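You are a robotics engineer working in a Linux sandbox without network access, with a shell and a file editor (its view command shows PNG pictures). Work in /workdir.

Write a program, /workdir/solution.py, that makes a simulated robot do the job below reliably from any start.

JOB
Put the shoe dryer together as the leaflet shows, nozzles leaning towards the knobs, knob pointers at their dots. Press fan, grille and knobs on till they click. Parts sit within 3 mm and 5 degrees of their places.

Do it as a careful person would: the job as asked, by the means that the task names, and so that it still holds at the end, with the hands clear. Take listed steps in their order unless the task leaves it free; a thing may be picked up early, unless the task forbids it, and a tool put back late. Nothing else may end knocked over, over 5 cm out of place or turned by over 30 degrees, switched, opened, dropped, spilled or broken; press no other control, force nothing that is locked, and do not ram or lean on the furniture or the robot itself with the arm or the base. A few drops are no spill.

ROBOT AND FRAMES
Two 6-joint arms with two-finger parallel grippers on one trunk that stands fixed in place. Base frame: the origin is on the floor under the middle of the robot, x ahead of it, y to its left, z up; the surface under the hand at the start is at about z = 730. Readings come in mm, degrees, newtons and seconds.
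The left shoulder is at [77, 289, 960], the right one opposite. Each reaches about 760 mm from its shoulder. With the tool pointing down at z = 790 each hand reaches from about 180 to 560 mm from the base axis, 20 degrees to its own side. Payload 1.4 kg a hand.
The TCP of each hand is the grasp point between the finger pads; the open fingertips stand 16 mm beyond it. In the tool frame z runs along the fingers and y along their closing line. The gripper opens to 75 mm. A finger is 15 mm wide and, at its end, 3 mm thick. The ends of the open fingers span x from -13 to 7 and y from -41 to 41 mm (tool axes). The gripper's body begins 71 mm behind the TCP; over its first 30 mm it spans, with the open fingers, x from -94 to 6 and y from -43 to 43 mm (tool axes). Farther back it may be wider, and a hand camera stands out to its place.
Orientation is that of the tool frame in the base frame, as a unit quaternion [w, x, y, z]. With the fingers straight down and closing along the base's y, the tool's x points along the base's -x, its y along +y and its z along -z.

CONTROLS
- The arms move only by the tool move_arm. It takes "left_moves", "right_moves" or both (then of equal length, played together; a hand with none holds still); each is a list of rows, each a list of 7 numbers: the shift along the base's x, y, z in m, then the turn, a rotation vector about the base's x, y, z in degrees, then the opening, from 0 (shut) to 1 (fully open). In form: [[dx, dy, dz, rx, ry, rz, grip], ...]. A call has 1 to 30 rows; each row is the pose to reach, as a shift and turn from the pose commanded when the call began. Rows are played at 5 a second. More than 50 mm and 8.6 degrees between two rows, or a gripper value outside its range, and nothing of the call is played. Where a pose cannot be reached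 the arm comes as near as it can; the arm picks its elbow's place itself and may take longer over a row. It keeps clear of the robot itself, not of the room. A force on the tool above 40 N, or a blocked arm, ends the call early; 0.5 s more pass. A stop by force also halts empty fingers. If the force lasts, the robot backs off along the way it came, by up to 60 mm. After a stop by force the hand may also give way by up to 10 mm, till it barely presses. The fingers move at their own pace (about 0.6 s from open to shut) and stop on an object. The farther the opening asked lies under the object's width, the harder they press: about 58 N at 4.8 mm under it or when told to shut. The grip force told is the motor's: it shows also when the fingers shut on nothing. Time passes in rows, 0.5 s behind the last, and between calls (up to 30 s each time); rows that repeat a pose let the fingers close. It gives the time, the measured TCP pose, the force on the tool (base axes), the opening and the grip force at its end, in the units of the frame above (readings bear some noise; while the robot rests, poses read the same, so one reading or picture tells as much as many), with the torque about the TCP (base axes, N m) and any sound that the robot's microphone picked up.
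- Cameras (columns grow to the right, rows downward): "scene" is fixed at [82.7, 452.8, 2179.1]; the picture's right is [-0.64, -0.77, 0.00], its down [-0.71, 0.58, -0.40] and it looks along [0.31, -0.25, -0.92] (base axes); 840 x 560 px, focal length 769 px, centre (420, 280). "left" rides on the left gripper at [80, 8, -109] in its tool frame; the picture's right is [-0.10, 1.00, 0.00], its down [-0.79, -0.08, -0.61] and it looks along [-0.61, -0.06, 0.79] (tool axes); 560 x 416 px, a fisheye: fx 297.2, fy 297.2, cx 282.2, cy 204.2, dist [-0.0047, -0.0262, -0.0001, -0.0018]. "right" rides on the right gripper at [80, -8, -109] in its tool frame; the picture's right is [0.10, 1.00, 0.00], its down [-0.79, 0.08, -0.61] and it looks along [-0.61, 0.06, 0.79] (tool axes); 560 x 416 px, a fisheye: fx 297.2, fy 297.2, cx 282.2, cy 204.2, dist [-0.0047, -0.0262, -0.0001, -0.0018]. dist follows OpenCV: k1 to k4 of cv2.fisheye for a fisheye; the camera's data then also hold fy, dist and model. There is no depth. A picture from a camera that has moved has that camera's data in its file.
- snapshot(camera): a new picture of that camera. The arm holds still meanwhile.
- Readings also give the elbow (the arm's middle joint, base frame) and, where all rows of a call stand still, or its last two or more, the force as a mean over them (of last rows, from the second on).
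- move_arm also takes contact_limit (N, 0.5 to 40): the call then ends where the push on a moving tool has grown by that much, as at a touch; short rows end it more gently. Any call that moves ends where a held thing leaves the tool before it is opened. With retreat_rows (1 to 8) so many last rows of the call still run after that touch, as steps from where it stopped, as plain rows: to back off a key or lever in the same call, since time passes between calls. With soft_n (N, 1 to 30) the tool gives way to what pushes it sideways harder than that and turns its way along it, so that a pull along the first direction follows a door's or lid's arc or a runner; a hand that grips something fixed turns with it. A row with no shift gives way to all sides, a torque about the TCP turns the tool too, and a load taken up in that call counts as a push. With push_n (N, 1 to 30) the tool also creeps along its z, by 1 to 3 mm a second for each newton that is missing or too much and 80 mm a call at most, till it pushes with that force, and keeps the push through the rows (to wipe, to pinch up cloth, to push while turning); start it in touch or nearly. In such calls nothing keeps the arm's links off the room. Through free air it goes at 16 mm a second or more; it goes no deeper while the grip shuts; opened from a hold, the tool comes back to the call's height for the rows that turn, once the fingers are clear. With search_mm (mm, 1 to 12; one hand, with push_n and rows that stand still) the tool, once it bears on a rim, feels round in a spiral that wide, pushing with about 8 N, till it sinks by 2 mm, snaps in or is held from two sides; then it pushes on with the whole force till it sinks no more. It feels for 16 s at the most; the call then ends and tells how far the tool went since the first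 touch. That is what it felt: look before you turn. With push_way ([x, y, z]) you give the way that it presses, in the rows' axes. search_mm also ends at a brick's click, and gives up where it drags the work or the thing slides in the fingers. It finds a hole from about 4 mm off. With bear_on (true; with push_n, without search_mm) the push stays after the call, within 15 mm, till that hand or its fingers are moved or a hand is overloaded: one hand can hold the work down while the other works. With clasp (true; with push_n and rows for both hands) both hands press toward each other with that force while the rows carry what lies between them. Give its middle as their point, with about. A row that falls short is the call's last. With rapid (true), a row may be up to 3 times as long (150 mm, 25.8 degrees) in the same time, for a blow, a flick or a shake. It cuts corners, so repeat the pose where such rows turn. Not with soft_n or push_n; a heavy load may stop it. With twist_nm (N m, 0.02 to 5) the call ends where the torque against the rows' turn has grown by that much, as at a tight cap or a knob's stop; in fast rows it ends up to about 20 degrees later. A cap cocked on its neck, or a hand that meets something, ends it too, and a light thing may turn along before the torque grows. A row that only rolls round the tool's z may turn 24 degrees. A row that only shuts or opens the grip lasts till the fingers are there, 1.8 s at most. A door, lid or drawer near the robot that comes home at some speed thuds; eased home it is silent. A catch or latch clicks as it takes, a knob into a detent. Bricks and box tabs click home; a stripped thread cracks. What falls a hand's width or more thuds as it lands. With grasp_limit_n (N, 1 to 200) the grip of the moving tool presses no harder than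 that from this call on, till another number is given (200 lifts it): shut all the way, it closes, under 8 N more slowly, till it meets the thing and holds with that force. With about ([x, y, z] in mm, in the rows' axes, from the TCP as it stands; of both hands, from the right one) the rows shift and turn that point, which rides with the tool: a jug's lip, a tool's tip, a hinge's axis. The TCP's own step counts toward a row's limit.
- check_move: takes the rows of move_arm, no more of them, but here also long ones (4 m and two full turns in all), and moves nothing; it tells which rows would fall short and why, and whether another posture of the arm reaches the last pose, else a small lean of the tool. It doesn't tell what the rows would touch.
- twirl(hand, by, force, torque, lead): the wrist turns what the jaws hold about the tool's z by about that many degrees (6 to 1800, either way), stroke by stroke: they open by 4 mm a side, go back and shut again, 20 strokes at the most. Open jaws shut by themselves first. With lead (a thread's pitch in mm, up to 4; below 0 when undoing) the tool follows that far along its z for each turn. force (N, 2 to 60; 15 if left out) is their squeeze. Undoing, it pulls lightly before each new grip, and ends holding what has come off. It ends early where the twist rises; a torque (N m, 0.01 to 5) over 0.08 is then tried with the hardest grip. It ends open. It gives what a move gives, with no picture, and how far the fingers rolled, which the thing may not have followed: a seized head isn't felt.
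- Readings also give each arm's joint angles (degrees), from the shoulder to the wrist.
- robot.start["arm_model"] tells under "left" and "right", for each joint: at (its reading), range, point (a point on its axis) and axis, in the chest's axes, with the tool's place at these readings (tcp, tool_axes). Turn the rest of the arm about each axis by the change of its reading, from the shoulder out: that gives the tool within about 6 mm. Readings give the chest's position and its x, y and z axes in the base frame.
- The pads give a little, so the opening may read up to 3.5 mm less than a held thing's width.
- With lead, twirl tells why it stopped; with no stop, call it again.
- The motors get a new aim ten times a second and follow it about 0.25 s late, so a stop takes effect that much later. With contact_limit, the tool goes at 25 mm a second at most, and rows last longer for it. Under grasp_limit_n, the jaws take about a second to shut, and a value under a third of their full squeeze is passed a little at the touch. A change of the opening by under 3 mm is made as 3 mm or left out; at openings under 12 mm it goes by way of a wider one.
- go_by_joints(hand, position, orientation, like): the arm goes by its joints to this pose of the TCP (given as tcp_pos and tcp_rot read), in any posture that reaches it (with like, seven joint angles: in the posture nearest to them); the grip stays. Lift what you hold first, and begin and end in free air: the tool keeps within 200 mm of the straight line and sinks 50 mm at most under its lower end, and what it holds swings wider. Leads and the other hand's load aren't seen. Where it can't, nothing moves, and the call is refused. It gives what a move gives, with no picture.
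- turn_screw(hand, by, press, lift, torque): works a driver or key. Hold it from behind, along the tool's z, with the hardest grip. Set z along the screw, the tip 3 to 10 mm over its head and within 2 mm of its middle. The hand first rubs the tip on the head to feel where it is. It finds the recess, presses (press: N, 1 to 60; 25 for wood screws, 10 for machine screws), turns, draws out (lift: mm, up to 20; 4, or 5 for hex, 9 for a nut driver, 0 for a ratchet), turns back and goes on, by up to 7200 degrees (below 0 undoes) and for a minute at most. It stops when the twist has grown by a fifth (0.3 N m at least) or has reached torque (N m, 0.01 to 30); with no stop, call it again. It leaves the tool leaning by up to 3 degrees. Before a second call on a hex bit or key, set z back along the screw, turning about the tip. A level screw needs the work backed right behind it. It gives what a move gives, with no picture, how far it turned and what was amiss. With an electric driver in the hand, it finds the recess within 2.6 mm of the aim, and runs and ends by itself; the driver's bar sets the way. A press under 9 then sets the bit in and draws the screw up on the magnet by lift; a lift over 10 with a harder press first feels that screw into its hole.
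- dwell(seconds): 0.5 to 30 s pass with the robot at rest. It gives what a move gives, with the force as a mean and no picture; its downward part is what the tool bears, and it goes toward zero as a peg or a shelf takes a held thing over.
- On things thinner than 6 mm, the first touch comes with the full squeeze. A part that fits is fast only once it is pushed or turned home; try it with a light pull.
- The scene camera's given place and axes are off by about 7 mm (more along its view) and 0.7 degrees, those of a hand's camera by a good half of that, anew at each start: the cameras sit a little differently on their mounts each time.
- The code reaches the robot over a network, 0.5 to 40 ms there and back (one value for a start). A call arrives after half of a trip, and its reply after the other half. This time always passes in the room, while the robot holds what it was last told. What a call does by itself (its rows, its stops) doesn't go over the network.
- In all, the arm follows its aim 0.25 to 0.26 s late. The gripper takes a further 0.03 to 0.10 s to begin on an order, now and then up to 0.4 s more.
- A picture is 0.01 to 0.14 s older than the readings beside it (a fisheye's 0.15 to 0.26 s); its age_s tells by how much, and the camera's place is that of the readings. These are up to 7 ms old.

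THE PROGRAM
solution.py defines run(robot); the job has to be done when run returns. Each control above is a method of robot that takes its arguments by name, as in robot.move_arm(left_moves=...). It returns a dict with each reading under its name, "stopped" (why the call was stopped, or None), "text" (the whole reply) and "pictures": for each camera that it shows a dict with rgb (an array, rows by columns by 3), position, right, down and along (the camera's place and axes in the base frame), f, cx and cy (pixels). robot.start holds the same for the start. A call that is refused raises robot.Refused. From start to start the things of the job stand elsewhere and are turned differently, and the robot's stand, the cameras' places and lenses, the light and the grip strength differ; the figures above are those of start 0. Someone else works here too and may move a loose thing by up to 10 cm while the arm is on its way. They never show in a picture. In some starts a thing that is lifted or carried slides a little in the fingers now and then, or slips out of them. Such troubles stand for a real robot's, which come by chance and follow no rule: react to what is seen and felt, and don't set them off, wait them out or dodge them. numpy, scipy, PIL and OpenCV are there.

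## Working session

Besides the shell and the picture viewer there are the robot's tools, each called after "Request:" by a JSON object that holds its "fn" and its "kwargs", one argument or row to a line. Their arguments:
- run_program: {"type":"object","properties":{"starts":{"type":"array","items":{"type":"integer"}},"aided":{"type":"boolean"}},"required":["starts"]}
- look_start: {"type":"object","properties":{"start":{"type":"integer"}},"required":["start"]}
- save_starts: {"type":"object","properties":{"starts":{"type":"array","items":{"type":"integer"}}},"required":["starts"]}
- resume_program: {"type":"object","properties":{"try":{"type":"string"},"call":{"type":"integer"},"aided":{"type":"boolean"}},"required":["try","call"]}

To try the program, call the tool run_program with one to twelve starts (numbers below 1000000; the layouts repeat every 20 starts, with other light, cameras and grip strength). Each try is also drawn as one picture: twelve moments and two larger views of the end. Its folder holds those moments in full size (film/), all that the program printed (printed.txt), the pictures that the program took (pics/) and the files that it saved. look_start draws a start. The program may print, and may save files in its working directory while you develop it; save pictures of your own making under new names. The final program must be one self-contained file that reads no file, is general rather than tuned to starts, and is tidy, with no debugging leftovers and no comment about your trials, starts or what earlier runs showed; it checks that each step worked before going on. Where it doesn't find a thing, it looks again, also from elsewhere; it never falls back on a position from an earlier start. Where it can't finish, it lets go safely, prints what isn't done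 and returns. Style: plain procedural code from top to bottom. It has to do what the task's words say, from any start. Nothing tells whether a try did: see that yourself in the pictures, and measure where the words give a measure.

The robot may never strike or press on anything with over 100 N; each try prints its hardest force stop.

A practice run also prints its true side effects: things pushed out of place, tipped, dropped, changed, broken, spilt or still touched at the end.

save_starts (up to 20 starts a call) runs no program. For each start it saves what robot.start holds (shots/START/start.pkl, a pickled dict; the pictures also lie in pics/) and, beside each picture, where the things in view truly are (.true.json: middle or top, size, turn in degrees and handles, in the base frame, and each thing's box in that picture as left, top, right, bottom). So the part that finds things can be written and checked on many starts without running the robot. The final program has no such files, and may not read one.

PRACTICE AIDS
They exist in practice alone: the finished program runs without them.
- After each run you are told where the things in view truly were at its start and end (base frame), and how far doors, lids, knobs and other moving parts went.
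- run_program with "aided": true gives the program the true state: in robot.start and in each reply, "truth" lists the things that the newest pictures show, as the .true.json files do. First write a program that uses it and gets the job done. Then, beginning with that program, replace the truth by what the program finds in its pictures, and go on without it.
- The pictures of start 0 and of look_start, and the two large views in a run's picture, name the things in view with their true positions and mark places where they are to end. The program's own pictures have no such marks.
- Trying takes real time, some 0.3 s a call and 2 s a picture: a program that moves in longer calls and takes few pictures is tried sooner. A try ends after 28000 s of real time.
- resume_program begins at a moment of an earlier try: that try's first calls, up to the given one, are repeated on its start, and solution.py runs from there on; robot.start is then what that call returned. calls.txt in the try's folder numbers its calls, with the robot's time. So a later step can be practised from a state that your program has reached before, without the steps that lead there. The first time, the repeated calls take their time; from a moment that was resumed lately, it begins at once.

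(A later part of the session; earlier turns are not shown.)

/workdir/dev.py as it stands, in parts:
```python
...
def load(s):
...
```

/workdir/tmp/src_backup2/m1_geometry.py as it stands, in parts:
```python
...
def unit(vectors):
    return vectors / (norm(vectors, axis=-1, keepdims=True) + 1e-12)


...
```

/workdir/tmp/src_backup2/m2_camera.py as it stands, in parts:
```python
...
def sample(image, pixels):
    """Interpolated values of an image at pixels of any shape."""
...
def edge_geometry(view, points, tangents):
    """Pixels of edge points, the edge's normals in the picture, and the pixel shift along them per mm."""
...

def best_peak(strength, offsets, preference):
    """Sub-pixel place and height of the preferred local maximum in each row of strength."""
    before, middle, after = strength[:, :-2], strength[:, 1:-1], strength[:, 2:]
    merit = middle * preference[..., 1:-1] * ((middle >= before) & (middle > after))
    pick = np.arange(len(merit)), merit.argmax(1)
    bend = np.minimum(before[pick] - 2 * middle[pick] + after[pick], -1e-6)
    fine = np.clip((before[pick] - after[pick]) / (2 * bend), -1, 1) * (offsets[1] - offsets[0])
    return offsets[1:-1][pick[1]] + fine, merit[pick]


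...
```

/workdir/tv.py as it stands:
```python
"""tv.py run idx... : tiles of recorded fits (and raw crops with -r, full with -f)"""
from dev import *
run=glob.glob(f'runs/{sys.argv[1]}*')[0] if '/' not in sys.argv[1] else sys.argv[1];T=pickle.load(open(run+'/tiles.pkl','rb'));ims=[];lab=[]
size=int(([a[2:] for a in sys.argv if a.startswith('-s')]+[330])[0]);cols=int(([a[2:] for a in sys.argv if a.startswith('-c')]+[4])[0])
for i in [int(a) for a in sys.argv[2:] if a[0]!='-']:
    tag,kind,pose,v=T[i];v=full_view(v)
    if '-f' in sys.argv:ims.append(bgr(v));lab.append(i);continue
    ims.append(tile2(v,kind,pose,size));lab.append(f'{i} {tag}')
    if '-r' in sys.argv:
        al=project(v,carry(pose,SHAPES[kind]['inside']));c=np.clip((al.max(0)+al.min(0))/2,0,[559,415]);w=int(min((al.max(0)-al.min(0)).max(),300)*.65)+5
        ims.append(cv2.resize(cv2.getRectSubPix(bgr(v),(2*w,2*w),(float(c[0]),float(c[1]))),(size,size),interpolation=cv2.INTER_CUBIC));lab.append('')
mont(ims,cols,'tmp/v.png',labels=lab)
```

View /workdir/tmp/v.png

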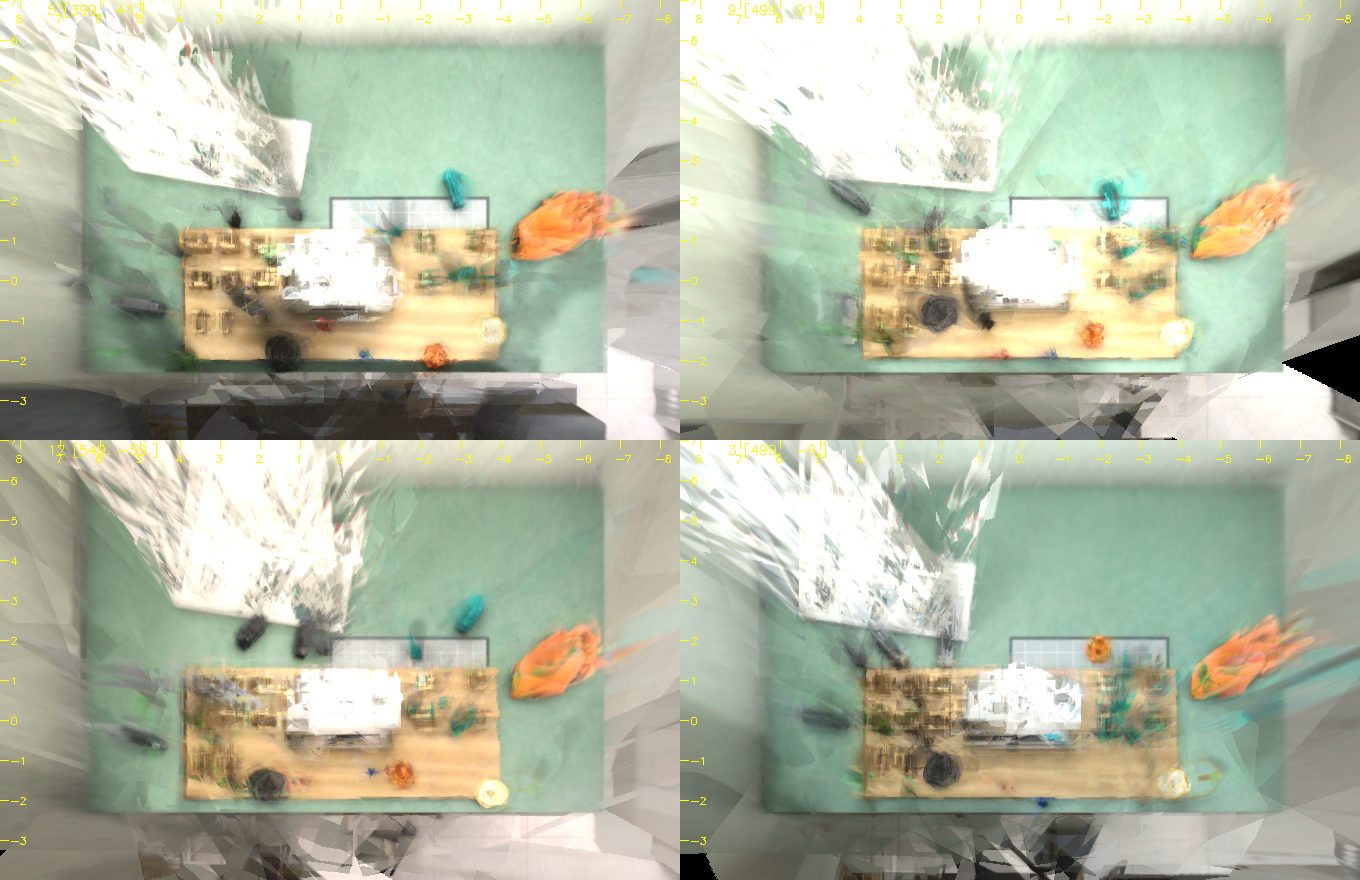

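```bash
cd /workdir; grep -n "STOP" runs/021_start25/notes.txt | cut -c1-260 | head -20; grep -n "MOVE\|NOT PUT\|MISSED\|LOST\|NO PLAN" runs/021_start25/notes.txt | cut -c1-170 | head -50
```

```text
217:STOP right stopped in row 1 (right hand): the force on the tool passed its limit at 40 N (the readings are from after the stop); the commanded pose is now the measured one [-73.3 -26.7 19.0] [-3.5 0.6 13.9] []
220:STOP right None [-76.0 -30.5 15.1] [0.0 3.5 4.8] ['right hand out of reach, approached as far as the arm can: row 6 (row 6: joint 6 at its end (1 is at the shoulder); short by 3.0 mm and 4.0 degrees)']
225:STOP right stopped in row 13 (right hand): the held thing left the tool; the commanded pose is now the measured one [-144.8 -135.2 -1.6] [-1.5 -1.3 0.2] []
246:STOP left stopped in row 17 (left hand): the force on the tool passed its limit at 40 N (the readings are from after the stop); the commanded pose is now the measured one [-14.0 509.4 127.0] [1.0 0.8 0.0] []
248:STOP left stopped in row 2 (left hand): the arm was blocked; the commanded pose is now the measured one [-14.0 507.8 123.4] [0.3 -0.2 0.5] []
249:STOP left stopped in row 10 (left hand): the arm was blocked; the commanded pose is now the measured one [-57.4 496.6 50.7] [-0.6 -0.9 0.0] []
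250:STOP left stopped in row 16 (left hand): the arm was blocked; the commanded pose is now the measured one [-50.7 458.8 63.1] [-0.4 -0.4 -0.6] []
254:STOP left stopped in row 4 (left hand): the arm was blocked; the commanded pose is now the measured one [-62.7 448.8 70.7] [0.2 -0.9 0.1] []
256:STOP left stopped in row 9 (left hand): the arm was blocked (forearm on something outside); the commanded pose is now the measured one [-48.9 469.7 57.1] [1.7 -0.2 0.6] []
261:STOP left stopped in row 7 (left hand): the arm was blocked; the commanded pose is now the measured one [-88.2 532.7 11.4] [-2.4 -2.2 1.0] []
263:STOP left stopped in row 19 (left hand): the arm was blocked (forearm on something outside); the commanded pose is now the measured one [-55.8 502.3 50.8] [-1.2 -2.0 -0.2] []
265:STOP left stopped in row 4 (left hand): the arm was blocked; the commanded pose is now the measured one [-48.8 506.2 34.8] [-1.8 -2.3 -0.1] []
266:STOP left stopped in row 6 (left hand): the arm was blocked (forearm on something outside); the commanded pose is now the measured one [-26.6 470.9 66.1] [1.8 -8.0 0.6] []
680:STOP left stopped in row 21 (left hand): the arm was blocked; the commanded pose is now the measured one [-10.2 425.6 84.4] [1.6 2.3 -0.2] []
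21:MOVE fan wheel left [-184.1 -237.5 -49.3] 1.00 to [21.0 0.0 -38.5] 1.00 skew 0.00 slant 5.00 1 90 129.56
37:MOVE dust filter right [-126.7 -365.3 -53.9] 1.00 to [21.0 0.0 -10.0] 1.00 skew 0.00 slant 5.00 1 135 171.29
56:MOVE grille left [-174.2 140.5 -50.2] 1.00 to [21.0 0.0 -5.8] 1.00 skew 0.00 slant 10.00 1 177 209.63
71:MOVE cartridge left [-184.6 373.8 -37.3] 1.00 to [17.0 58.0 -28.0] 1.00 skew 0.00 slant 5.00 1 213 242.21
90:MOVE cartridge left [39.3 168.4 -37.2] 1.00 to [17.0 -58.0 -28.0] 1.00 skew 0.00 slant 15.00 1 252 277.40
104:MOVE heat knob left [-116.5 42.2 -49.7] 1.00 to [-57.0 32.0 0.5] 1.00 skew 0.00 slant 10.00 1 288 309.45
126:NOT PUT heat knob 
142:NOT PUT heat knob 
148:MOVE heat knob right [-134.1 -209.7 -49.8] 1.00 to [-57.0 32.0 0.5] 1.00 skew 0.00 slant 10.00 1 372 406.49
165:MOVE timer knob right [-182.3 -57.5 -49.9] 1.00 to [-57.0 -32.0 0.5] 1.00 skew 0.00 slant 10.00 1 406 435.85
169:NOT PUT timer knob 
176:MOVE timer knob right [-125.5 -304.8 -49.9] 1.00 to [-57.0 -32.0 0.5] 1.00 skew 0.00 slant 10.00 1 444 493.33
223:NOT PUT timer knob 
226:NOT PUT timer knob 
227:LOST timer knob [-144.7 -154.9 -12.7]
230:MOVE timer knob left [-146.2 -206.1 -49.9] 1.00 to [-57.0 -32.0 0.5] 1.00 skew 0.00 slant 10.00 1 549 627.90
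245:MOVE long duct left [-67.4 484.7 -52.5] -0.00 to [49.0 98.0 -18.0] 1.00 skew 0.00 slant 70.00 1 581 661.20
247:MISSED long duct 
253:MOVE long duct left [-67.4 484.7 -52.5] -0.00 to [49.0 98.0 -18.0] 1.00 skew 0.00 slant 65.00 1 586 668.26
255:MISSED long duct 
260:MOVE long duct left [-68.8 485.5 -51.0] 0.00 to [49.0 98.0 -18.0] 1.00 skew 0.00 slant 75.00 1 597 682.87
262:MISSED long duct 
269:MOVE long duct left [-68.8 484.3 -51.9] -0.00 to [-136.2 -143.5 -40.1] -0.00 skew 0.00 slant 125.00 2 606 697.89
278:MOVE long duct left [63.7 388.6 -7.4] 1.00 to [49.0 98.0 -18.0] 1.00 skew 0.00 slant 10.00 1 645 740.05
288:MOVE long duct right [-135.2 -187.5 -40.9] -0.01 to [49.0 -98.0 -18.0] 1.00 skew 0.00 slant 55.00 1 674 765.98
298:MOVE long duct left [-85.6 186.6 -7.8] 1.00 to [-49.0 98.0 -18.0] 1.00 skew 0.00 slant 0.00 1 707 794.68
343:MOVE long duct left [160.9 108.3 -19.1] 1.00 to [-49.0 -98.0 -18.0] 1.00 skew 0.00 slant 20.00 1 783 866.72
356:MOVE short duct left [141.3 259.9 -28.4] 1.00 to [49.0 98.0 67.0] 1.00 skew 0.00 slant 20.00 1 817 893.99
367:MOVE short duct left [-51.5 253.9 -17.4] 1.00 to [49.0 -98.0 67.0] 1.00 skew 0.00 slant 40.00 1 856 926.70
377:MOVE nozzle right [119.2 -145.1 -10.4] 1.00 to [-133.7 -239.4 -58.0] 1.00 skew 15.00 slant 11.00 2 884 954.80
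387:MOVE nozzle left [-140.5 -188.5 -40.1] 0.37 to [-64.3 219.8 -58.0] 1.00 skew 0.00 slant 25.00 2 930 1007.71
396:MOVE nozzle right [220.5 -283.4 -50.6] 0.37 to [-149.6 -195.5 -48.0] 0.36 skew 0.00 slant 95.00 3 966 1057.50
404:MOVE nozzle left [-149.4 -148.1 -40.5] 0.37 to [-150.6 75.5 -58.0] 1.00 skew 0.00 slant 30.00 2 999 1096.91
414:MOVE nozzle left [-146.0 121.8 -40.3] 0.36 to [-163.1 329.4 -58.0] 1.00 skew 0.00 slant 45.00 2 1056 1164.00
424:MOVE nozzle left [-170.8 293.0 -39.9] 0.36 to [-150.6 75.5 -58.0] 1.00 skew 15.00 slant 30.00 2 1105 1222.01
434:MOVE nozzle left [-150.4 130.2 -40.6] 0.37 to [-150.9 75.5 -58.0] 1.00 skew 0.00 slant 30.00 2 1153 1275.87
444:MOVE nozzle left [-147.3 122.4 -40.6] 0.36 to [-150.3 75.5 -58.0] 1.00 skew 0.00 slant 30.00 2 1209 1338.00
454:MOVE nozzle left [-147.0 121.0 -40.6] 0.36 to [-150.0 165.5 -58.0] 1.00 skew 0.00 slant 35.00 2 1265 1396.14
466:MOVE nozzle left [-146.9 210.2 -40.2] 0.37 to [79.0 345.0 -56.0] 1.00 skew 0.00 slant 44.00 2 1322 1461.86
476:MOVE nozzle left [-70.7 215.0 -10.7] 1.00 to [49.0 98.0 127.0] 1.00 skew 0.00 slant 26.00 1 1355 1496.25
486:MOVE nozzle right [-14.4 -339.9 -8.7] 1.00 to [49.0 -98.0 127.0] 1.00 skew 0.00 slant 31.00 1 1383 1519.33
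500:MOVE nozzle left [88.2 344.0 -8.1] 1.00 to [-49.0 98.0 67.0] 1.00 skew 0.00 slant 30.00 1 1417 1548.34
503:MISSED nozzle 
506:MOVE nozzle left [87.6 344.0 -8.2] 1.00 to [-6.0 345.0 -56.0] 1.00 skew 0.00 slant 1.00 2 1432 1564.42
516:MOVE nozzle left [3.0 344.6 -8.6] 1.00 to [-49.0 98.0 67.0] 1.00 skew 0.00 slant 30.00 1 1464 1591.02
519:MISSED nozzle 
522:MOVE nozzle left [2.2 344.7 -8.7] 1.00 to [-6.0 345.0 -56.0] 1.00 skew 0.00 slant 1.00 2 1480 1609.07
532:MOVE nozzle left [1.2 345.3 -8.6] 1.00 to [-6.0 345.0 -56.0] 1.00 skew 0.00 slant 1.00 2 1513 1640.10
542:MOVE nozzle left [1.7 344.1 -8.3] 1.00 to [-6.0 345.0 -56.0] 1.00 skew 0.00 slant 1.00 2 1548 1671.30
552:MOVE nozzle left [2.2 345.0 -8.4] 1.00 to [-6.0 345.0 -56.0] 1.00 skew 0.00 slant 1.00 2 1579 1702.11
```

```bash
cd /workdir; cat t30.py t31.py t32.py | cut -c1-220
```

```text
from dev import *
ims=[];lab=[]
for run,idx in (('021_start25',(2,8,50,93)),('021_start26',(0,15,47,68))):
    T=pickle.load(open(f'runs/{run}/tiles.pkl','rb'));w=pickle.load(open(f'runs/{run}/world.pkl','rb'))
    for a in w['arms']:print(run,a['name'],a['calibration'][6:],a['mount'][:3,3],a['given mount'][:3,3])
    for i in idx:
        v=full_view(T[i][3]);arm=min(w['arms'],key=lambda a:norm(gap(tool_pose(a,v['joints'])@a['mount'],v['pose'])))
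        tool=v['pose']@inv(arm['mount']);im=np.clip(bgr(v).astype(float)*1.6,0,255).astype(np.uint8);S=3
        c=project(v,carry(tool,[[0,0,0.]]))[0].round().astype(int);x0,y0=c[0]-80,c[1]-50
        t=cv2.resize(im[y0:y0+110,x0:x0+160],None,fx=S,fy=S,interpolation=cv2.INTER_CUBIC)
        P=np.array([[x,y,z] for x,z in ((5.9,16),(-5.7,16),(6.3,0),(7.2,-20)) for y in np.arange(-30,31,5.)])
        for p,u in zip(P,(project(v,carry(tool,P))-[x0,y0]+.5)*S-.5):cv2.circle(t,tuple(u.round().astype(int)),1+int(p[1]==0),(0,0,255) if p[0]>0 else (0,255,255),-1)
        ims.append(t);lab.append(f"{run[-2:]} {i} {arm['name']} {T[i][0]}")
mont(ims,3,'tmp/v.png',labels=lab)
from dev import *
D=[]
for s in range(20):
    d=prep(load(s));st=pickle.load(open(f'shots/{s}/start.pkl','rb'))
    for k,a in enumerate(d['arms']):
        V=[v for v in d['views'] if v['arm']==k];p=st['pictures'][a['name']]
        cam={x:V[0][x] for x in ('focal','centre','dist')}
        D.append(dict(s=s,name=a['name'],mount=a['mount'],given=a['given mount'],cal=a['calibration'],cam=cam,shut=np.mean([v['rgb'] for v in V],0).astype(np.float32),open=cv2.GaussianBlur(p['rgb'].astype(np.float32),(0,
pickle.dump(D,open('tmp/fingers.pkl','wb'))
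C=np.array([x['cal'][12:] for x in D]);ray=np.array([-.61,0,.79]);print(C.mean(0),C.std(0),(C[:,:3]@ray).std(),(C[:,:3]@ray).mean())
print([round(x['f']-x['cam']['focal'][0],2) for x in D][:6])
from dev import *
D=pickle.load(open('tmp/fingers.pkl','rb'));ims=[]
for x in D[2:4]+D[12:13]:
  for key,w in (('open',x['w']),('shut',0)):
    v=dict(x['cam'],pose=x['mount']);im=np.clip(x[key][...,::-1]*1.5,0,255).astype(np.uint8);S=4
    c=project(v,np.array([[5.,w/2,0]]))[0].round().astype(int);x0,y0=c[0]-50,c[1]-30
    t=cv2.resize(im[y0:y0+120,x0:x0+110],None,fx=S,fy=S,interpolation=cv2.INTER_CUBIC)
    for col,xs,ys in (((0,0,255),FINGER_FRONT,FINGER_OUTER),((0,255,255),FINGER_BACK,FINGER_INNER),((0,255,0),FINGER_FRONT,FINGER_INNER)):
        z=np.arange(16,-45,-4.);P=np.c_[np.interp(-z,-FINGER_Z,xs),w/2+np.interp(-z,-FINGER_Z,ys),z]
        for u in (project(v,P)-[x0,y0]+.5)*S-.5:cv2.circle(t,tuple(u.round().astype(int)),1,col,-1)
    ims.append(t)
mont(ims[::2]+ims[1::2],3,'tmp/v.png')
```

```bash
cd /workdir; cat > t35.py <<'E'
from dev import *
D=pickle.load(open('tmp/fingers.pkl','rb'))
def finger_edges(w):
    rows=[]
    for side in (1,-1):
        for xs,ys,sense in ((FINGER_FRONT,FINGER_OUTER,1),(FINGER_BACK,FINGER_INNER,-1)):
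            z=np.arange(14,-31,-2.);P=np.c_[np.interp(-z,-FINGER_Z,xs),side*(w/2+np.interp(-z,-FINGER_Z,ys)),z]
            rows+=list(np.c_[(P[1:]+P[:-1])/2,unit(np.diff(P,axis=0))*sense*side])
        rows+=[[-5.7,side*(w/2+y),16,0,1,0] for y in (1,1.5,2)]
    return np.array(rows)
R={}
for key in ('open','shut'):
  O=[];S=[];W=[]
  for x in D:
    w=x['w'] if key=='open' else 0
    v=dict(x['cam'],pose=x['mount']);E=finger_edges(w)
    px,n,sl=edge_geometry(v,E[:,:3],E[:,3:]);reach=7
    off=np.arange(-reach-1.25,reach+1.3,.5);pr=np.log(sample(x[key],px[:,None]+off[:,None]*n[:,None]).mean(2)+10)
    o=(off[3:]+off[:-3])/2
    f,st=best_peak(pr[:,:-3]-pr[:,3:],o,np.exp(-.5*(o/reach)**2));f2,st2=best_peak(pr[:,3:]-pr[:,:-3],o,np.exp(-.5*(o/reach)**2))
    O.append(f2);S.append(sl);W.append(st2)
  O,S,W=map(np.array,(O,S,W));R[key]=O,S,W
  print(key);print('strength',np.median(W,0));print('median mm',np.median(O/norm(S,axis=2),0));print('mad',1.48*np.median(abs(O-np.median(O,0)),0))
pickle.dump(R,open('tmp/fe.pkl','wb'))
E
python3 t35.py
```

```text
open
strength [0.12 0.13 0.11 0.09 0.07 0.06 0.05 0.05 0.05 0.04 0.05 0.07 0.05 0.03 0.02 0.03 0.03 0.03 0.04 0.03 0.03 0.04 0.04 0.03 0.02 0.02 0.03 0.04 0.03 0.03 0.03 0.03 0.02
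 0.03 0.02 0.02 0.03 0.02 0.02 0.02 0.02 0.02 0.02 0.03 0.03 0.02 0.03 0.09 0.06 0.04 0.03 0.02 0.03 0.03 0.02 0.02 0.03 0.02 0.02 0.03 0.02 0.02 0.03 0.03 0.03 0.03
 0.03 0.03 0.03 0.02 0.02 0.02 0.02 0.03 0.02 0.02 0.01 0.02 0.02 0.01 0.03 0.03 0.02 0.02 0.03 0.02 0.02 0.02 0.02 0.02 0.02 0.05 0.04 0.03]
median mm [ 2.47  2.29  2.08  2.2   1.93  1.72  1.38  1.67  0.93  0.59  1.09 -0.51  0.13  0.78 -0.1   0.11  0.22  0.46 -0.24  0.51  0.14  0.51 -0.95 -0.44 -0.45 -0.69 -0.48 -0.28
  0.19 -1.43 -0.24 -0.1  -0.48 -0.39 -0.4   0.03 -0.44 -0.48 -1.14 -1.09 -0.19  1.15  0.14 -0.54  1.35  0.84  0.48  2.3   2.3   1.85  2.12  1.65 -0.55 -0.78 -1.29 -1.02
 -0.87 -1.05 -0.65 -0.68 -0.98 -0.08  0.12  0.71  0.59 -0.01  0.51  0.06  0.65 -0.5  -0.53 -1.   -1.96 -1.17  0.32 -0.24  0.13  0.88 -0.01 -0.86  1.1  -1.12 -0.25 -0.53
 -1.32 -1.4   0.73 -0.32  0.7   0.98 -0.03  1.28  1.15  0.53]
mad [2.69 2.68 2.32 2.33 2.94 3.58 4.17 3.72 4.11 4.88 4.79 5.75 5.85 5.14 5.98 5.77 6.15 6.2  5.71 4.94 5.37 5.22 5.47 4.37 5.64 4.61 4.24 4.69 4.75 4.6  4.73 4.44 5.09
 5.82 5.12 5.81 5.54 4.96 5.38 5.96 6.58 5.03 5.2  6.58 4.4  4.69 4.13 2.61 2.1  3.5  2.63 5.5  6.46 7.74 4.4  4.74 4.18 4.08 4.52 2.95 4.1  6.32 6.59 6.89 4.94 6.38
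 5.85 6.58 5.37 6.15 6.85 5.78 3.03 6.49 6.23 7.46 6.71 5.08 6.04 5.64 4.75 4.82 6.16 6.84 3.5  6.06 4.81 5.25 4.77 5.51 5.32 4.65 4.9  4.55]
shut
strength [0.02 0.02 0.02 0.02 0.02 0.02 0.02 0.02 0.02 0.02 0.03 0.03 0.03 0.02 0.03 0.02 0.02 0.02 0.03 0.03 0.02 0.03 0.02 0.02 0.02 0.03 0.05 0.17 0.29 0.44 0.41 0.45 0.45
 0.37 0.22 0.07 0.08 0.08 0.07 0.08 0.1  0.31 0.43 0.47 0.01 0.01 0.01 0.02 0.02 0.02 0.02 0.02 0.02 0.03 0.02 0.03 0.02 0.03 0.03 0.03 0.03 0.03 0.02 0.02 0.03 0.03
 0.03 0.03 0.03 0.03 0.02 0.02 0.03 0.05 0.18 0.27 0.38 0.4  0.38 0.33 0.29 0.05 0.05 0.05 0.05 0.05 0.09 0.27 0.36 0.49 0.3  0.01 0.01 0.01]
median mm [-0.39 -0.6  -0.2   0.2  -0.38  0.57  1.51  0.18 -0.32 -0.12 -0.15 -0.73  0.2  -0.13 -0.42 -0.69  0.61 -0.06 -0.56 -1.15 -0.48 -0.58 -0.62 -0.14 -0.36  0.35 -0.75 -1.06
 -0.98 -1.24 -1.35 -1.32 -1.43 -1.3  -1.26 -1.2  -1.12 -0.86 -1.3  -1.4  -1.93 -1.94 -2.32 -2.3  -0.21 -0.29 -0.41 -0.29 -0.59 -0.07 -0.46  0.02 -0.24 -0.07 -0.7  -0.59
  0.08 -0.32 -0.54  0.11 -0.47 -0.21 -0.04 -0.21 -0.74 -0.1  -0.03  0.14  0.33  0.95  0.53  0.48 -0.24  0.32 -0.2  -0.19 -0.23 -0.44 -0.45 -1.31 -1.29 -0.82  0.25 -0.51
 -0.19 -0.04 -1.79 -1.71 -1.71 -1.93 -1.85  1.38  0.08 -0.01]
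mad [3.23 4.48 5.74 6.07 6.65 5.56 3.99 4.65 3.25 5.26 3.76 4.64 4.18 3.95 5.15 5.14 4.61 5.18 3.09 4.37 3.95 4.75 3.92 4.   4.53 5.45 5.56 4.22 2.85 3.49 3.35 3.14 2.24
 2.64 2.18 2.67 3.7  5.1  3.49 4.62 3.3  2.98 2.41 2.77 5.01 5.15 4.83 4.3  4.85 4.49 4.64 7.43 6.06 5.47 5.07 4.85 4.87 5.66 4.63 5.27 3.67 3.45 5.88 3.61 4.48 6.47
 5.48 3.25 4.57 4.41 3.42 4.51 3.92 5.23 6.15 6.34 6.03 7.16 5.12 4.52 4.98 5.72 6.16 6.3  6.57 6.43 4.6  2.92 2.4  2.49 3.34 3.37 5.7  5.83]
```

```bash
cd /workdir; sed -i 's/O.append(f2);S.append(sl);W.append(st2)/O.append(f);S.append(sl);W.append(st)/' t35.py; sed -i "s/  print(key).*/  print(key);np.set_printoptions(precision=1,linewidth=250)\n  for a,b,n in ((0,22,'outer'),(22,44,'inner'),(44,47,'tip')):\n    for o in (0,47):print(n,'str',(np.median(W,0)[o+a:o+b]*10).round().astype(int),'mm',np.median(O\/norm(S,axis=2),0)[o+a:o+b],'mad',np.median(1.48*np.median(abs(O-np.median(O,0)),0)[o+a:o+b]).round(1))/" t35.py; python3 t35.py
```

```text
open
outer str [5 5 5 5 6 6 6 6 6 5 5 5 5 5 5 5 5 5 5 5 5 4] mm [0.5 0.6 0.5 0.4 0.4 0.4 0.4 0.5 0.7 0.8 0.7 0.9 1.1 1.2 1.2 1.1 1.1 0.8 0.7 0.9 1.  1. ] mad 2.3
outer str [5 6 6 5 5 5 5 5 5 5 4 4 4 5 5 5 5 5 5 5 5 5] mm [0.5 0.4 0.4 0.4 0.3 0.4 0.2 0.4 0.6 0.7 0.9 1.  1.2 1.3 1.2 1.  0.9 0.8 0.7 0.8 0.9 0.9] mad 2.1
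inner str [3 3 3 3 3 4 4 4 4 4 4 5 5 4 5 5 6 6 6 6 6 6] mm [0.2 0.1 0.2 0.4 0.2 0.2 0.1 0.1 0.1 0.  0.1 0.1 0.1 0.2 0.2 0.3 0.4 0.3 0.4 0.4 0.4 0.4] mad 1.9
inner str [5 6 6 5 5 5 5 5 6 5 5 5 5 5 5 6 5 5 5 5 5 5] mm [0.7 0.8 0.7 0.7 0.6 0.6 0.7 0.7 0.8 0.7 0.8 0.7 0.8 0.7 0.7 0.5 0.6 0.5 0.7 0.7 0.7 0.6] mad 1.6
tip str [1 0 0] mm [-0.9 -1.1 -0.5] mad 4.5
tip str [1 1 1] mm [-1.  -0.9 -1.2] mad 3.1
shut
outer str [4 4 4 4 4 5 5 5 5 4 4 4 4 4 4 4 4 4 4 4 4 4] mm [1.8 1.6 1.5 1.5 1.4 1.3 1.2 1.2 1.4 1.5 1.7 1.8 1.9 1.9 1.7 1.8 1.7 1.6 1.4 1.6 1.5 1.5] mad 2.5
outer str [4 4 4 4 4 5 5 5 5 5 5 4 5 4 4 5 5 5 5 5 5 5] mm [1.5 1.4 1.4 1.3 1.2 1.1 1.1 1.1 1.3 1.4 1.5 1.6 1.8 1.9 1.8 1.6 1.6 1.4 1.4 1.5 1.6 1.6] mad 2.2
inner str [0 0 0 0 1 2 3 4 4 4 3 3 1 1 0 1 2 3 4 6 7 7] mm [-0.6 -0.7 -0.7  0.3 -0.4  0.5 -0.   0.2  0.9  0.5  1.   0.7  0.8  0.6  0.2  0.8  0.5  0.6 -0.5 -0.7 -0.8 -0.7] mad 4.2
inner str [0 0 0 0 1 2 3 4 4 4 4 4 4 2 2 2 3 3 2 5 6 6] mm [ 0.6 -0.1  0.4 -0.5  0.5  0.9  0.8  0.9  1.   1.   0.7  0.6  0.3  0.2  0.1 -0.1  0.1  0.4 -0.2 -0.5 -0.6 -1. ] mad 3.3
tip str [0 0 0] mm [ 0.7  1.  -0.4] mad 4.2
tip str [0 0 0] mm [-0.   0.1  0.7] mad 3.5
```

```bash
cd /workdir; cat > t36.py <<'E'
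from dev import *
D=pickle.load(open('tmp/fingers.pkl','rb'));R=pickle.load(open('tmp/fe.pkl','rb'))
out={}
for key,idx in (('open',np.r_[0:44,47:91]),('shut',np.r_[0:22,47:69])):
    O,S,W=R[key];O=O[:,idx];S=S[:,idx];W=W[:,idx];m=np.median(O/norm(S,axis=2),0);T=[];res=[]
    for it in range(2):
      T=[];res=[]
      for o,s,w in zip(O,S,W):
        o=o-m*norm(s,axis=1);t=np.zeros(3)
        for k in range(8):
            ww=(w>.15)/(1+((o-s@t)/(.4+2/(k+1)**2))**2)
            H=(s.T*ww)@s;t=np.linalg.solve(H+np.eye(3)*.05,(s.T*ww)@o)
        T.append(t);res.append((o-s@t)/norm(s,axis=1))
      m=m+np.median(res,0)
    out[key]=np.array(T);print(key,'std',np.std(T,0),'mean',np.mean(T,0),'res',1.48*np.median(np.abs(res)));print(m.round(1));print(np.linalg.eigh(H))
ray=unit(np.array([-80,0,109.]));perp=np.array([ray[2],0,-ray[0]])
A,B=out['open'],out['shut']
for n,v in (('y',[0,1,0]),('perp',perp),('ray',ray)):print(n,np.std(A@v).round(2),np.std(B@v).round(2),np.std((A-B)@v).round(2))
C=np.array([x['cal'][12:15] for x in D]);print('given->cal',C.std(0),'given->fingers',(C-A).std(0),(C-A).mean(0),np.std((C-A)@ray))
print(np.c_[A@ray,C@ray,A@perp,C@perp,A[:,1],C[:,1]][:14])
E
python3 t36.py
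```

```text
open std [0.74 0.9  0.91] mean [ 0.05  0.11 -0.9 ] res 0.16521380168928304
[0.7 0.6 0.6 0.5 0.5 0.4 0.4 0.4 0.5 0.7 0.8 1.  1.2 1.3 1.2 1.1 1.  0.9 0.9 0.9 0.9 1.  0.3 0.2 0.3 0.3 0.3 0.2 0.2 0.2 0.3 0.2 0.2 0.3 0.2 0.2 0.2 0.2 0.3 0.2 0.3 0.3
 0.4 0.4 0.5 0.4 0.4 0.3 0.2 0.2 0.1 0.2 0.3 0.5 0.7 0.9 1.1 1.2 1.1 1.  0.8 0.7 0.7 0.8 0.8 0.8 0.6 0.7 0.6 0.6 0.6 0.6 0.6 0.6 0.7 0.6 0.6 0.6 0.6 0.6 0.6 0.5 0.6 0.6
 0.6 0.6 0.6 0.6]
EighResult(eigenvalues=array([  3.79,  69.85, 155.39]), eigenvectors=array([[-0.27,  0.96, -0.01],
       [ 0.07,  0.01, -1.  ],
       [ 0.96,  0.27,  0.07]]))
shut std [1.07 0.92 0.71] mean [-0.27 -0.02 -0.29] res 0.09483557604967939
[1.7 1.6 1.5 1.4 1.3 1.2 1.2 1.2 1.4 1.5 1.7 1.9 2.  2.1 2.  1.8 1.6 1.4 1.5 1.5 1.5 1.6 1.5 1.4 1.3 1.2 1.1 1.1 1.  1.  1.2 1.3 1.5 1.7 1.9 2.  1.9 1.7 1.5 1.4 1.4 1.4
 1.5 1.5]
EighResult(eigenvalues=array([  0.05,  42.85, 129.51]), eigenvectors=array([[-0.52, -0.85, -0.1 ],
       [ 0.08,  0.07, -0.99],
       [ 0.85, -0.53,  0.03]]))
y 0.9 0.92 0.19
perp 0.81 0.69 0.21
ray 0.85 1.09 1.27
given->cal [3.87 2.21 3.66] given->fingers [3.99 2.45 3.93] [-0.5  -0.46 -0.31] 5.083882389441559
[[-0.95 -7.72 -0.46  2.73 -0.07 -1.49]
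 [-0.   -5.89 -1.57  1.98 -0.71 -3.42]
 [-1.5  -3.85 -0.09  0.23  0.16 -4.29]
 [-0.69 -2.19 -0.17 -0.82 -0.6   1.66]
 [ 0.08  3.76 -0.68 -0.22  0.01  1.49]
 [-1.71  1.89 -2.68 -5.01  1.54  2.38]
 [-0.45 -2.19 -0.22 -2.3   0.84  0.82]
 [-1.22  1.04  0.54 -6.26  1.07 -2.74]
 [-1.5   0.35 -0.21 -0.66  0.49 -0.48]
 [-1.75  6.81 -0.35 -5.23 -0.94  1.4 ]
 [-1.35  3.84 -0.51 -1.7  -0.45  0.91]
 [-1.1  -7.06 -0.49  2.45 -1.06 -2.69]
 [-1.85  7.81 -0.81 -1.23 -0.36  0.41]
 [-0.31  7.54 -1.12  0.97 -1.56 -2.75]]
```

```bash
cd /workdir; sed -n '71,147p' runs/021_start25/notes.txt | cut -c1-200
```

```text
MOVE cartridge left [-184.6 373.8 -37.3] 1.00 to [17.0 58.0 -28.0] 1.00 skew 0.00 slant 5.00 1 213 242.21
check cartridge [0.3 0.6 -0.7 -0.2 -1.0 -0.0] 0.60 0.80 #18
shut cartridge 34.80 35.80 [0.6 1.3 -0.1] [-0.1 -0.3 2.0]
load cartridge [-1.3 0.6 0.2 -0.2 -0.7 -0.1] 0.50 0.65 slip 0.68 [-1.5 0.6 0.4 -0.2 -1.3 -0.1] False #19
load cartridge [0.2 -0.1 0.0 0.0 0.1 0.0] 0.11 0.08 slip 0.51 [-13.3 0.3 2.6 -0.1 -14.0 0.0] True #20
load cartridge [0.1 0.0 -0.1 -0.1 0.2 0.1] 0.34 0.50 slip 0.52 [-0.8 0.1 1.6 -0.1 0.8 0.1] True #21
landed cartridge [-0.9 -3.8 -7.0 -0.8 0.4 0.0] [0.8 -2.0 3.8]
  stroke 0 8.95 [0.9 -3.0 -0.6 -0.2] [1.0 -3.2 8.6] 1.20 [0.0 0.0]
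  stroke 1 9.05 [0.9 -2.8 -0.6 -0.2] [1.4 -3.5 8.2] 1.20 [0.0 0.0]
  stroke 2 7.77 [-0.1 -1.4 -0.5 -0.4] [1.5 -3.7 6.6] 1.20 [0.0 0.0]
  stroke 3 9.23 [1.3 -3.8 -0.2 0.0] [-5.0 2.5 3.6] 1.20 [0.0 0.0]
  stroke 4 8.95 [0.0 -2.8 -0.5 -0.1] [-3.1 0.9 5.8] 1.20 [0.0 0.0]
  stroke 5 8.90 [2.0 -2.4 0.0 0.1] [-4.2 2.3 4.8] 1.20 [0.0 0.0]
  stroke 6 8.60 [-1.5 -5.4 -0.8 -0.2] [-1.1 2.0 5.3] 1.20 [0.0 0.0]
  stroke 7 8.26 [1.8 -2.2 -0.7 -0.6] [-0.7 -3.1 6.7] 1.20 [0.0 0.0]
  stroke 8 8.76 [0.5 -6.2 -0.5 -0.1] [3.5 -2.9 6.7] 1.20 [0.0 0.0]
seat cartridge [2.2 0.6 26.3 -0.9 -2.4 -0.7] 0.37 [4.7 4.1 4.0 3.8 3.5 4.5 4.5 4.8] #22
seat cartridge [0.8 0.0 0.7 0.9 1.1 -1.4] 0.38 [5.4 3.9 4.1 3.6 1.9 2.5 2.2 2.4] #23
plan cartridge 2.23 [2.2]
MOVE cartridge left [39.3 168.4 -37.2] 1.00 to [17.0 -58.0 -28.0] 1.00 skew 0.00 slant 15.00 1 252 277.40
check cartridge [-0.3 -0.2 -0.1 -0.1 0.4 0.2] 0.45 0.62 #24
shut cartridge 10.80 11.80 [-0.8 -0.5 -0.3] [-0.1 -0.2 0.5]
load cartridge [-1.3 0.3 -0.3 -0.1 -0.4 0.0] 0.44 0.56 slip 0.61 [-3.2 0.3 2.3 0.0 -4.9 -0.0] True #25
load cartridge [0.0 0.2 0.2 0.2 0.0 0.0] 0.51 0.67 slip 0.72 [-0.8 0.1 2.5 0.2 0.1 -0.1] True #26
load cartridge [0.1 0.1 0.1 0.1 0.0 0.0] 0.39 0.56 slip 0.68 [-4.5 -0.4 3.6 0.8 -9.4 -0.1] True #27
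landed cartridge [-0.6 -0.1 -0.0 -0.2 -0.2 -0.2] [-3.3 3.3 2.8]
loaded cartridge [-0.4 -1.1 0.5 -0.3 -0.2 -0.2]
  stroke 0 0.08 [2.3 3.4 -0.1 -0.2] [2.2 -3.8 2.0] 1.20 [0.0 0.0]
  stroke 1 6.15 [0.6 -2.7 -0.1 0.4] [-0.3 2.3 -0.2] 1.20 [0.0 0.0]
  stroke 2 20.57 [2.5 1.5 0.0 0.0] [0.9 -3.2 -0.1] 1.20 [0.0 0.0]
  stroke 3 28.18 [1.7 0.5 -0.2 -0.1] [0.6 -0.4 7.0] 1.20 [0.0 0.0]
seat cartridge [0.0 -0.1 -1.0 -0.4 0.1 -0.5] 0.54 [6.8 6.4 5.1 4.2 4.1 4.0 3.3 3.6] #28
plan heat knob 2.66 [2.7]
MOVE heat knob left [-116.5 42.2 -49.7] 1.00 to [-57.0 32.0 0.5] 1.00 skew 0.00 slant 10.00 1 288 309.45
check heat knob [0.5 0.4 -0.5 0.1 0.2 2.2] 0.40 0.46 #29
shut heat knob 24.30 24.49 [-0.4 1.2 -0.0] [0.5 -0.1 1.0]
load heat knob [-1.2 0.3 -0.9 -0.0 -0.1 -0.0] 0.19 0.34 slip 0.51 [-3.7 0.7 1.2 -0.1 -2.9 0.0] True #30
load heat knob [-0.3 0.1 0.1 -0.0 -0.0 -0.0] 0.31 0.44 slip 0.52 [-1.0 -0.1 1.5 0.0 2.2 0.0] True #31
load heat knob [-0.1 -0.0 0.3 0.0 0.0 0.0] 0.34 0.46 slip 0.53 [-1.2 -0.2 1.8 0.0 -0.6 0.0] True #32
landed heat knob [-0.5 0.6 -1.1 -0.1 0.2 -0.0] [-0.3 1.0 4.7]
loaded heat knob [-0.6 -0.0 -0.9 -0.0 0.1 -0.1]
  stroke 0 1.73 [0.5 2.3 -0.2 0.0] [-0.9 -2.5 0.9] 1.20 [0.0 0.0]
  stroke 1 1.40 [-1.5 -2.8 -0.1 0.5] [0.5 -0.5 -0.2] 1.19 [0.2 0.1]
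  stroke 2 5.28 [1.0 0.9 -0.5 -0.5] [0.3 -1.5 -0.5] 1.19 [0.2 0.1]
  stroke 3 10.98 [1.9 -1.2 -0.5 -0.4] [-0.7 1.2 5.4] 1.19 [0.2 0.1]
load heat knob [0.0 0.1 0.0 -0.0 0.0 -0.0] 0.30 0.42 slip 0.51 [2.0 0.0 -1.6 -0.0 8.7 0.0] True #33
pointer heat knob -0.05 False
load heat knob [0.0 -0.0 0.0 0.0 0.0 0.0] 0.23 0.35 slip 0.55 [-0.2 -0.1 0.5 0.0 2.3 0.0] True #34
pointer heat knob 0.36 False
load heat knob [0.0 0.0 0.0 -0.0 0.0 -0.0] 0.30 0.36 slip 0.50 [1.4 0.0 -1.0 -0.0 6.4 -0.0] True #35
pointer heat knob -0.31 False
load heat knob [-0.1 0.1 -0.0 -0.0 -0.0 -0.0] 0.32 0.36 slip 0.51 [0.5 0.2 -0.7 -0.1 0.3 -0.0] True #36
pointer heat knob 0.02 False
load heat knob [-0.1 -0.0 0.1 -0.0 -0.0 0.0] 0.46 0.51 slip 0.51 [-0.3 -0.0 0.4 -0.0 -0.2 0.0] True #37
pointer heat knob -0.08 False
NOT PUT heat knob 
load heat knob [0.0 -0.1 0.1 -0.0 -0.0 0.0] 0.34 0.44 slip 0.47 [-1.2 -0.2 1.6 0.0 -2.7 0.0] True #38
load heat knob [-0.1 0.0 -0.1 -0.0 -0.1 0.0] 0.32 0.36 slip 0.45 [-0.8 0.1 0.2 -0.0 -4.9 -0.0] True #39
load heat knob [-0.0 0.1 -0.1 -0.0 -0.1 0.0] 0.38 0.43 slip 0.48 [-1.3 0.0 0.9 0.0 -6.0 -0.0] True #40
landed heat knob [0.1 0.0 -4.8 -0.0 -0.1 0.1] [0.8 -0.6 1.1]
  stroke 0 9.73 [1.2 -0.3 -0.2 -0.3] [1.3 -0.7 7.9] 1.20 [0.0 0.0]
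load heat knob [0.0 0.1 0.1 -0.0 -0.0 -0.0] 0.31 0.36 slip 0.48 [0.8 0.1 -0.8 -0.1 2.0 0.0] True #41
pointer heat knob 0.04 False
load heat knob [-0.0 -0.1 0.0 -0.0 -0.0 0.0] 0.45 0.50 slip 0.48 [0.0 -0.0 -0.2 -0.0 -1.3 0.0] True #42
pointer heat knob -0.43 False
load heat knob [0.0 -0.0 0.0 -0.0 -0.0 0.0] 0.44 0.49 slip 0.49 [-0.4 -0.0 0.4 -0.0 -1.5 0.0] True #43
pointer heat knob -0.00 False
load heat knob [-0.0 -0.0 0.0 -0.0 -0.0 0.0] 0.45 0.49 slip 0.49 [-0.1 0.0 0.0 -0.0 -0.7 0.0] True #44
pointer heat knob 0.07 False
load heat knob [-0.0 0.0 -0.0 -0.0 -0.0 0.0] 0.45 0.49 slip 0.49 [0.2 0.1 -0.3 -0.1 -0.2 0.0] True #45
pointer heat knob 0.08 False
NOT PUT heat knob 
load heat knob [-0.0 0.0 -0.1 -0.0 -0.1 0.0] 0.43 0.48 slip 0.52 [-1.2 -0.1 0.9 0.0 -5.0 0.0] True #46
load heat knob [0.1 -0.2 0.0 0.0 -0.0 0.0] 0.30 0.46 slip 0.51 [-1.6 -0.2 1.6 0.0 -5.7 0.0] True #47
load heat knob [0.1 0.0 -0.0 -0.0 -0.0 -0.0] 0.29 0.42 slip 0.45 [-2.6 -0.2 2.4 0.0 -8.5 0.0] True #48
closer heat knob [1.2 0.9 -0.3 0.3 -0.4 4.5] 1.04 3 #49
plan heat knob 2.23 [2.2]
```

```bash
cd /workdir; python3 tv.py runs/021_start25 19 20 21 25 26 27 30 31 33 36 42 45 -r -s200 -c8
```

```text
(no output)
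```

View /workdir/tmp/v.png

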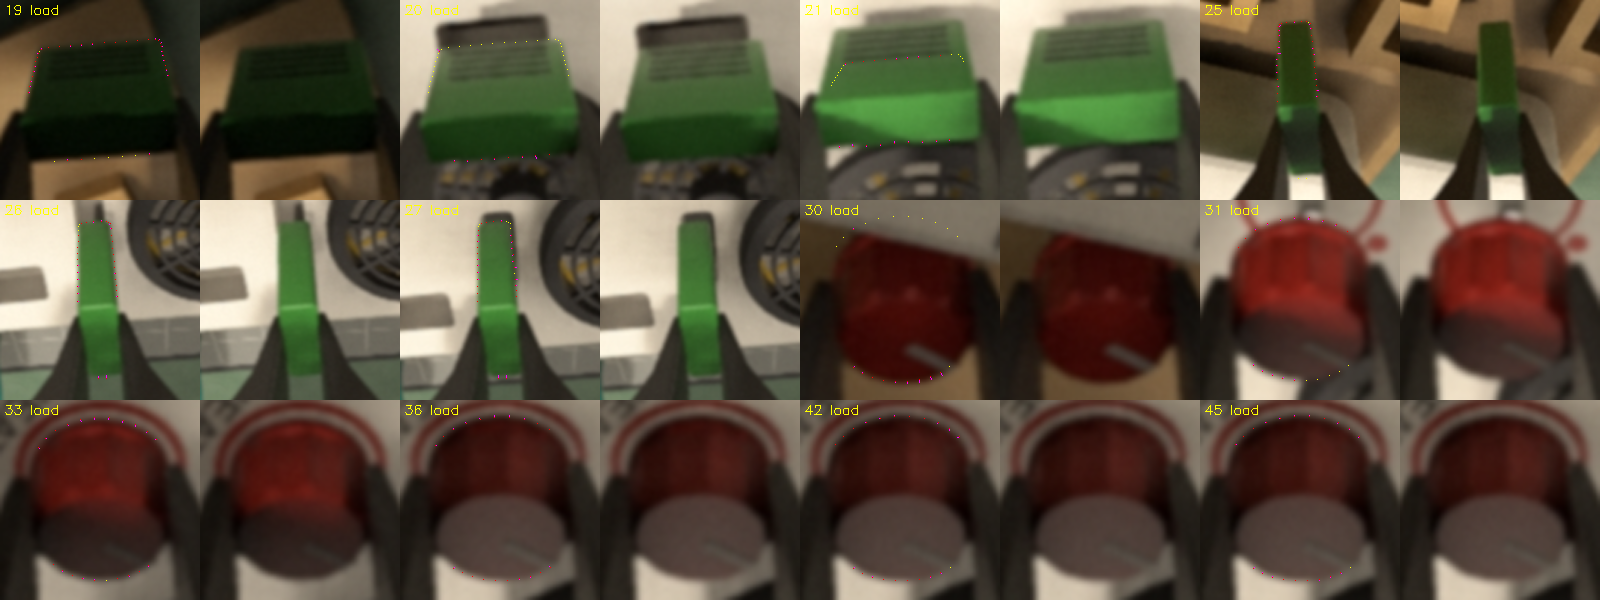

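```bash
cd /workdir; sed -n '165,225p' runs/021_start25/notes.txt | cut -c1-150 | grep -v "^load" ; echo; grep -n "MOVE" runs/021_start26/notes.txt | cut -c1-60 | sed -n '6,14p'
```

```text
MOVE timer knob right [-182.3 -57.5 -49.9] 1.00 to [-57.0 -32.0 0.5] 1.00 skew 0.00 slant 10.00 1 406 435.85
check timer knob [0.5 0.3 0.2 0.1 -0.5 -0.6] 0.53 0.76 #57
shut timer knob 23.40 24.52 [0.3 1.9 -0.1] [0.1 -0.1 0.5]
NOT PUT timer knob 
closer timer knob [4.7 -6.0 11.0 -57.6 115.5 116.3] 0.12 3 #62
closer timer knob [9.9 10.3 -0.4 -1.7 0.7 7.0] 1.03 5 #63
plan timer knob 2.58 [2.6]
MOVE timer knob right [-125.5 -304.8 -49.9] 1.00 to [-57.0 -32.0 0.5] 1.00 skew 0.00 slant 10.00 1 444 493.33
check timer knob [0.2 -0.2 0.2 0.2 -0.4 0.3] 0.57 0.79 #64
shut timer knob 23.70 24.52 [0.3 0.7 -0.1] [-0.6 0.3 0.3]
landed timer knob [1.1 -3.0 -2.7 -0.7 -0.0 0.0] [-1.0 0.5 9.0]
  stroke 0 3.65 [0.9 -2.9 -0.9 -0.3] [-2.2 0.5 11.7] 1.20 [0.0 0.0]
  stroke 1 3.46 [1.6 -4.1 -0.5 -0.8] [-2.7 -0.4 8.4] 1.20 [0.0 0.0]
  stroke 2 3.83 [-0.9 -1.6 -1.0 -0.2] [-1.8 -3.2 9.4] 1.20 [0.0 0.0]
  stroke 3 3.24 [1.8 -3.4 -1.0 -0.6] [-4.5 -2.4 10.2] 1.20 [0.0 0.0]
  stroke 4 3.46 [-1.0 -1.5 -0.5 -0.5] [-0.5 -0.4 6.9] 1.20 [0.0 0.0]
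pointer timer knob -4.91 True
pointer timer knob -1.30 True
  press 8 [0.0 -2.4 6.1 -0.8 -0.2 -0.8] [-0.8 0.1 15.2] []
  press 11 [-0.1 -2.8 5.9 -0.9 -0.2 -0.4] [-0.8 0.7 16.4] []
  press 14 [-0.6 -3.0 5.6 -0.9 -0.2 -0.4] [-0.1 1.3 19.6] []
  press 17 [-0.9 -3.4 5.1 -1.0 0.1 -0.4] [-0.3 0.5 21.9] []
  press 20 [-1.8 -5.5 3.4 -1.2 0.2 -0.4] [-0.6 1.4 23.9] []
  press 23 [-1.9 -5.8 3.0 -1.4 0.4 -0.4] [-0.6 0.0 27.0] []
pointer timer knob -6.61 True
pointer timer knob -0.00 True
  press 8 [-0.4 -2.9 1.6 -0.9 0.4 -0.6] [-4.1 -2.3 19.3] []
  press 11 [-0.7 -3.1 1.2 -1.1 0.4 -0.5] [-4.9 -2.3 24.6] []
  press 14 [-1.0 -3.3 0.9 -1.2 0.5 -0.5] [-5.2 -0.4 26.5] []
  press 17 [-1.5 -5.1 -3.3 -1.7 0.8 -0.5] [-4.7 -2.9 28.1] []
  press 20 [-2.9 -7.0 -4.7 -2.1 1.3 -0.6] [-3.8 -3.1 29.6] []
pointer timer knob -1.85 True
pointer timer knob -0.94 True
  press 8 [-0.3 -2.7 1.7 -0.6 -0.3 -0.9] [-4.5 -2.4 21.2] []
  press 11 [-0.5 -3.1 1.2 -0.9 0.0 -0.7] [-4.3 -1.5 24.9] []
  press 14 [-1.5 -5.2 -0.6 -1.4 0.2 -0.7] [-3.5 -0.2 28.1] []
  press 17 [-2.6 -6.7 -4.9 -2.0 0.6 -0.7] [-3.7 -1.4 28.8] []
  press 20 [-2.7 -7.1 -5.5 -2.1 1.0 -0.8] [-4.2 -1.1 32.9] []
STOP right stopped in row 1 (right hand): the force on the tool passed its limit at 40 N (the readings are from after the stop); the commanded pose is
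pointer timer knob -17.81 True
STOP right None [-76.0 -30.5 15.1] [0.0 3.5 4.8] ['right hand out of reach, approached as far as the arm can: row 6 (row 6: joint 6 at its end (1 is a
pointer timer knob -0.92 True
NOT PUT timer knob 
STOP right stopped in row 13 (right hand): the held thing left the tool; the commanded pose is now the measured one [-144.8 -135.2 -1.6] [-1.5 -1.3 0.

89:MOVE heat knob left [-191.8 65.4 -49.7] 1.00 to [-57.0 32
104:MOVE timer knob right [-162.5 -126.4 -50.1] 1.00 to [-57
119:MOVE long duct left [78.9 269.4 -6.1] 1.00 to [49.0 98.0
129:MOVE long duct left [80.9 473.8 -51.7] 0.00 to [-56.9 23
137:MOVE long duct right [-90.7 191.1 -40.5] -0.00 to [49.0 
183:MOVE long duct right [40.8 -165.0 -10.3] 0.79 to [49.0 -
200:MOVE long duct left [-177.8 282.5 -7.8] 1.00 to [-49.0 9
210:MOVE long duct left [-113.7 388.9 -7.7] 1.00 to [-49.0 -
220:MOVE short duct left [160.3 43.6 -28.0] 1.00 to [49.0 98
```

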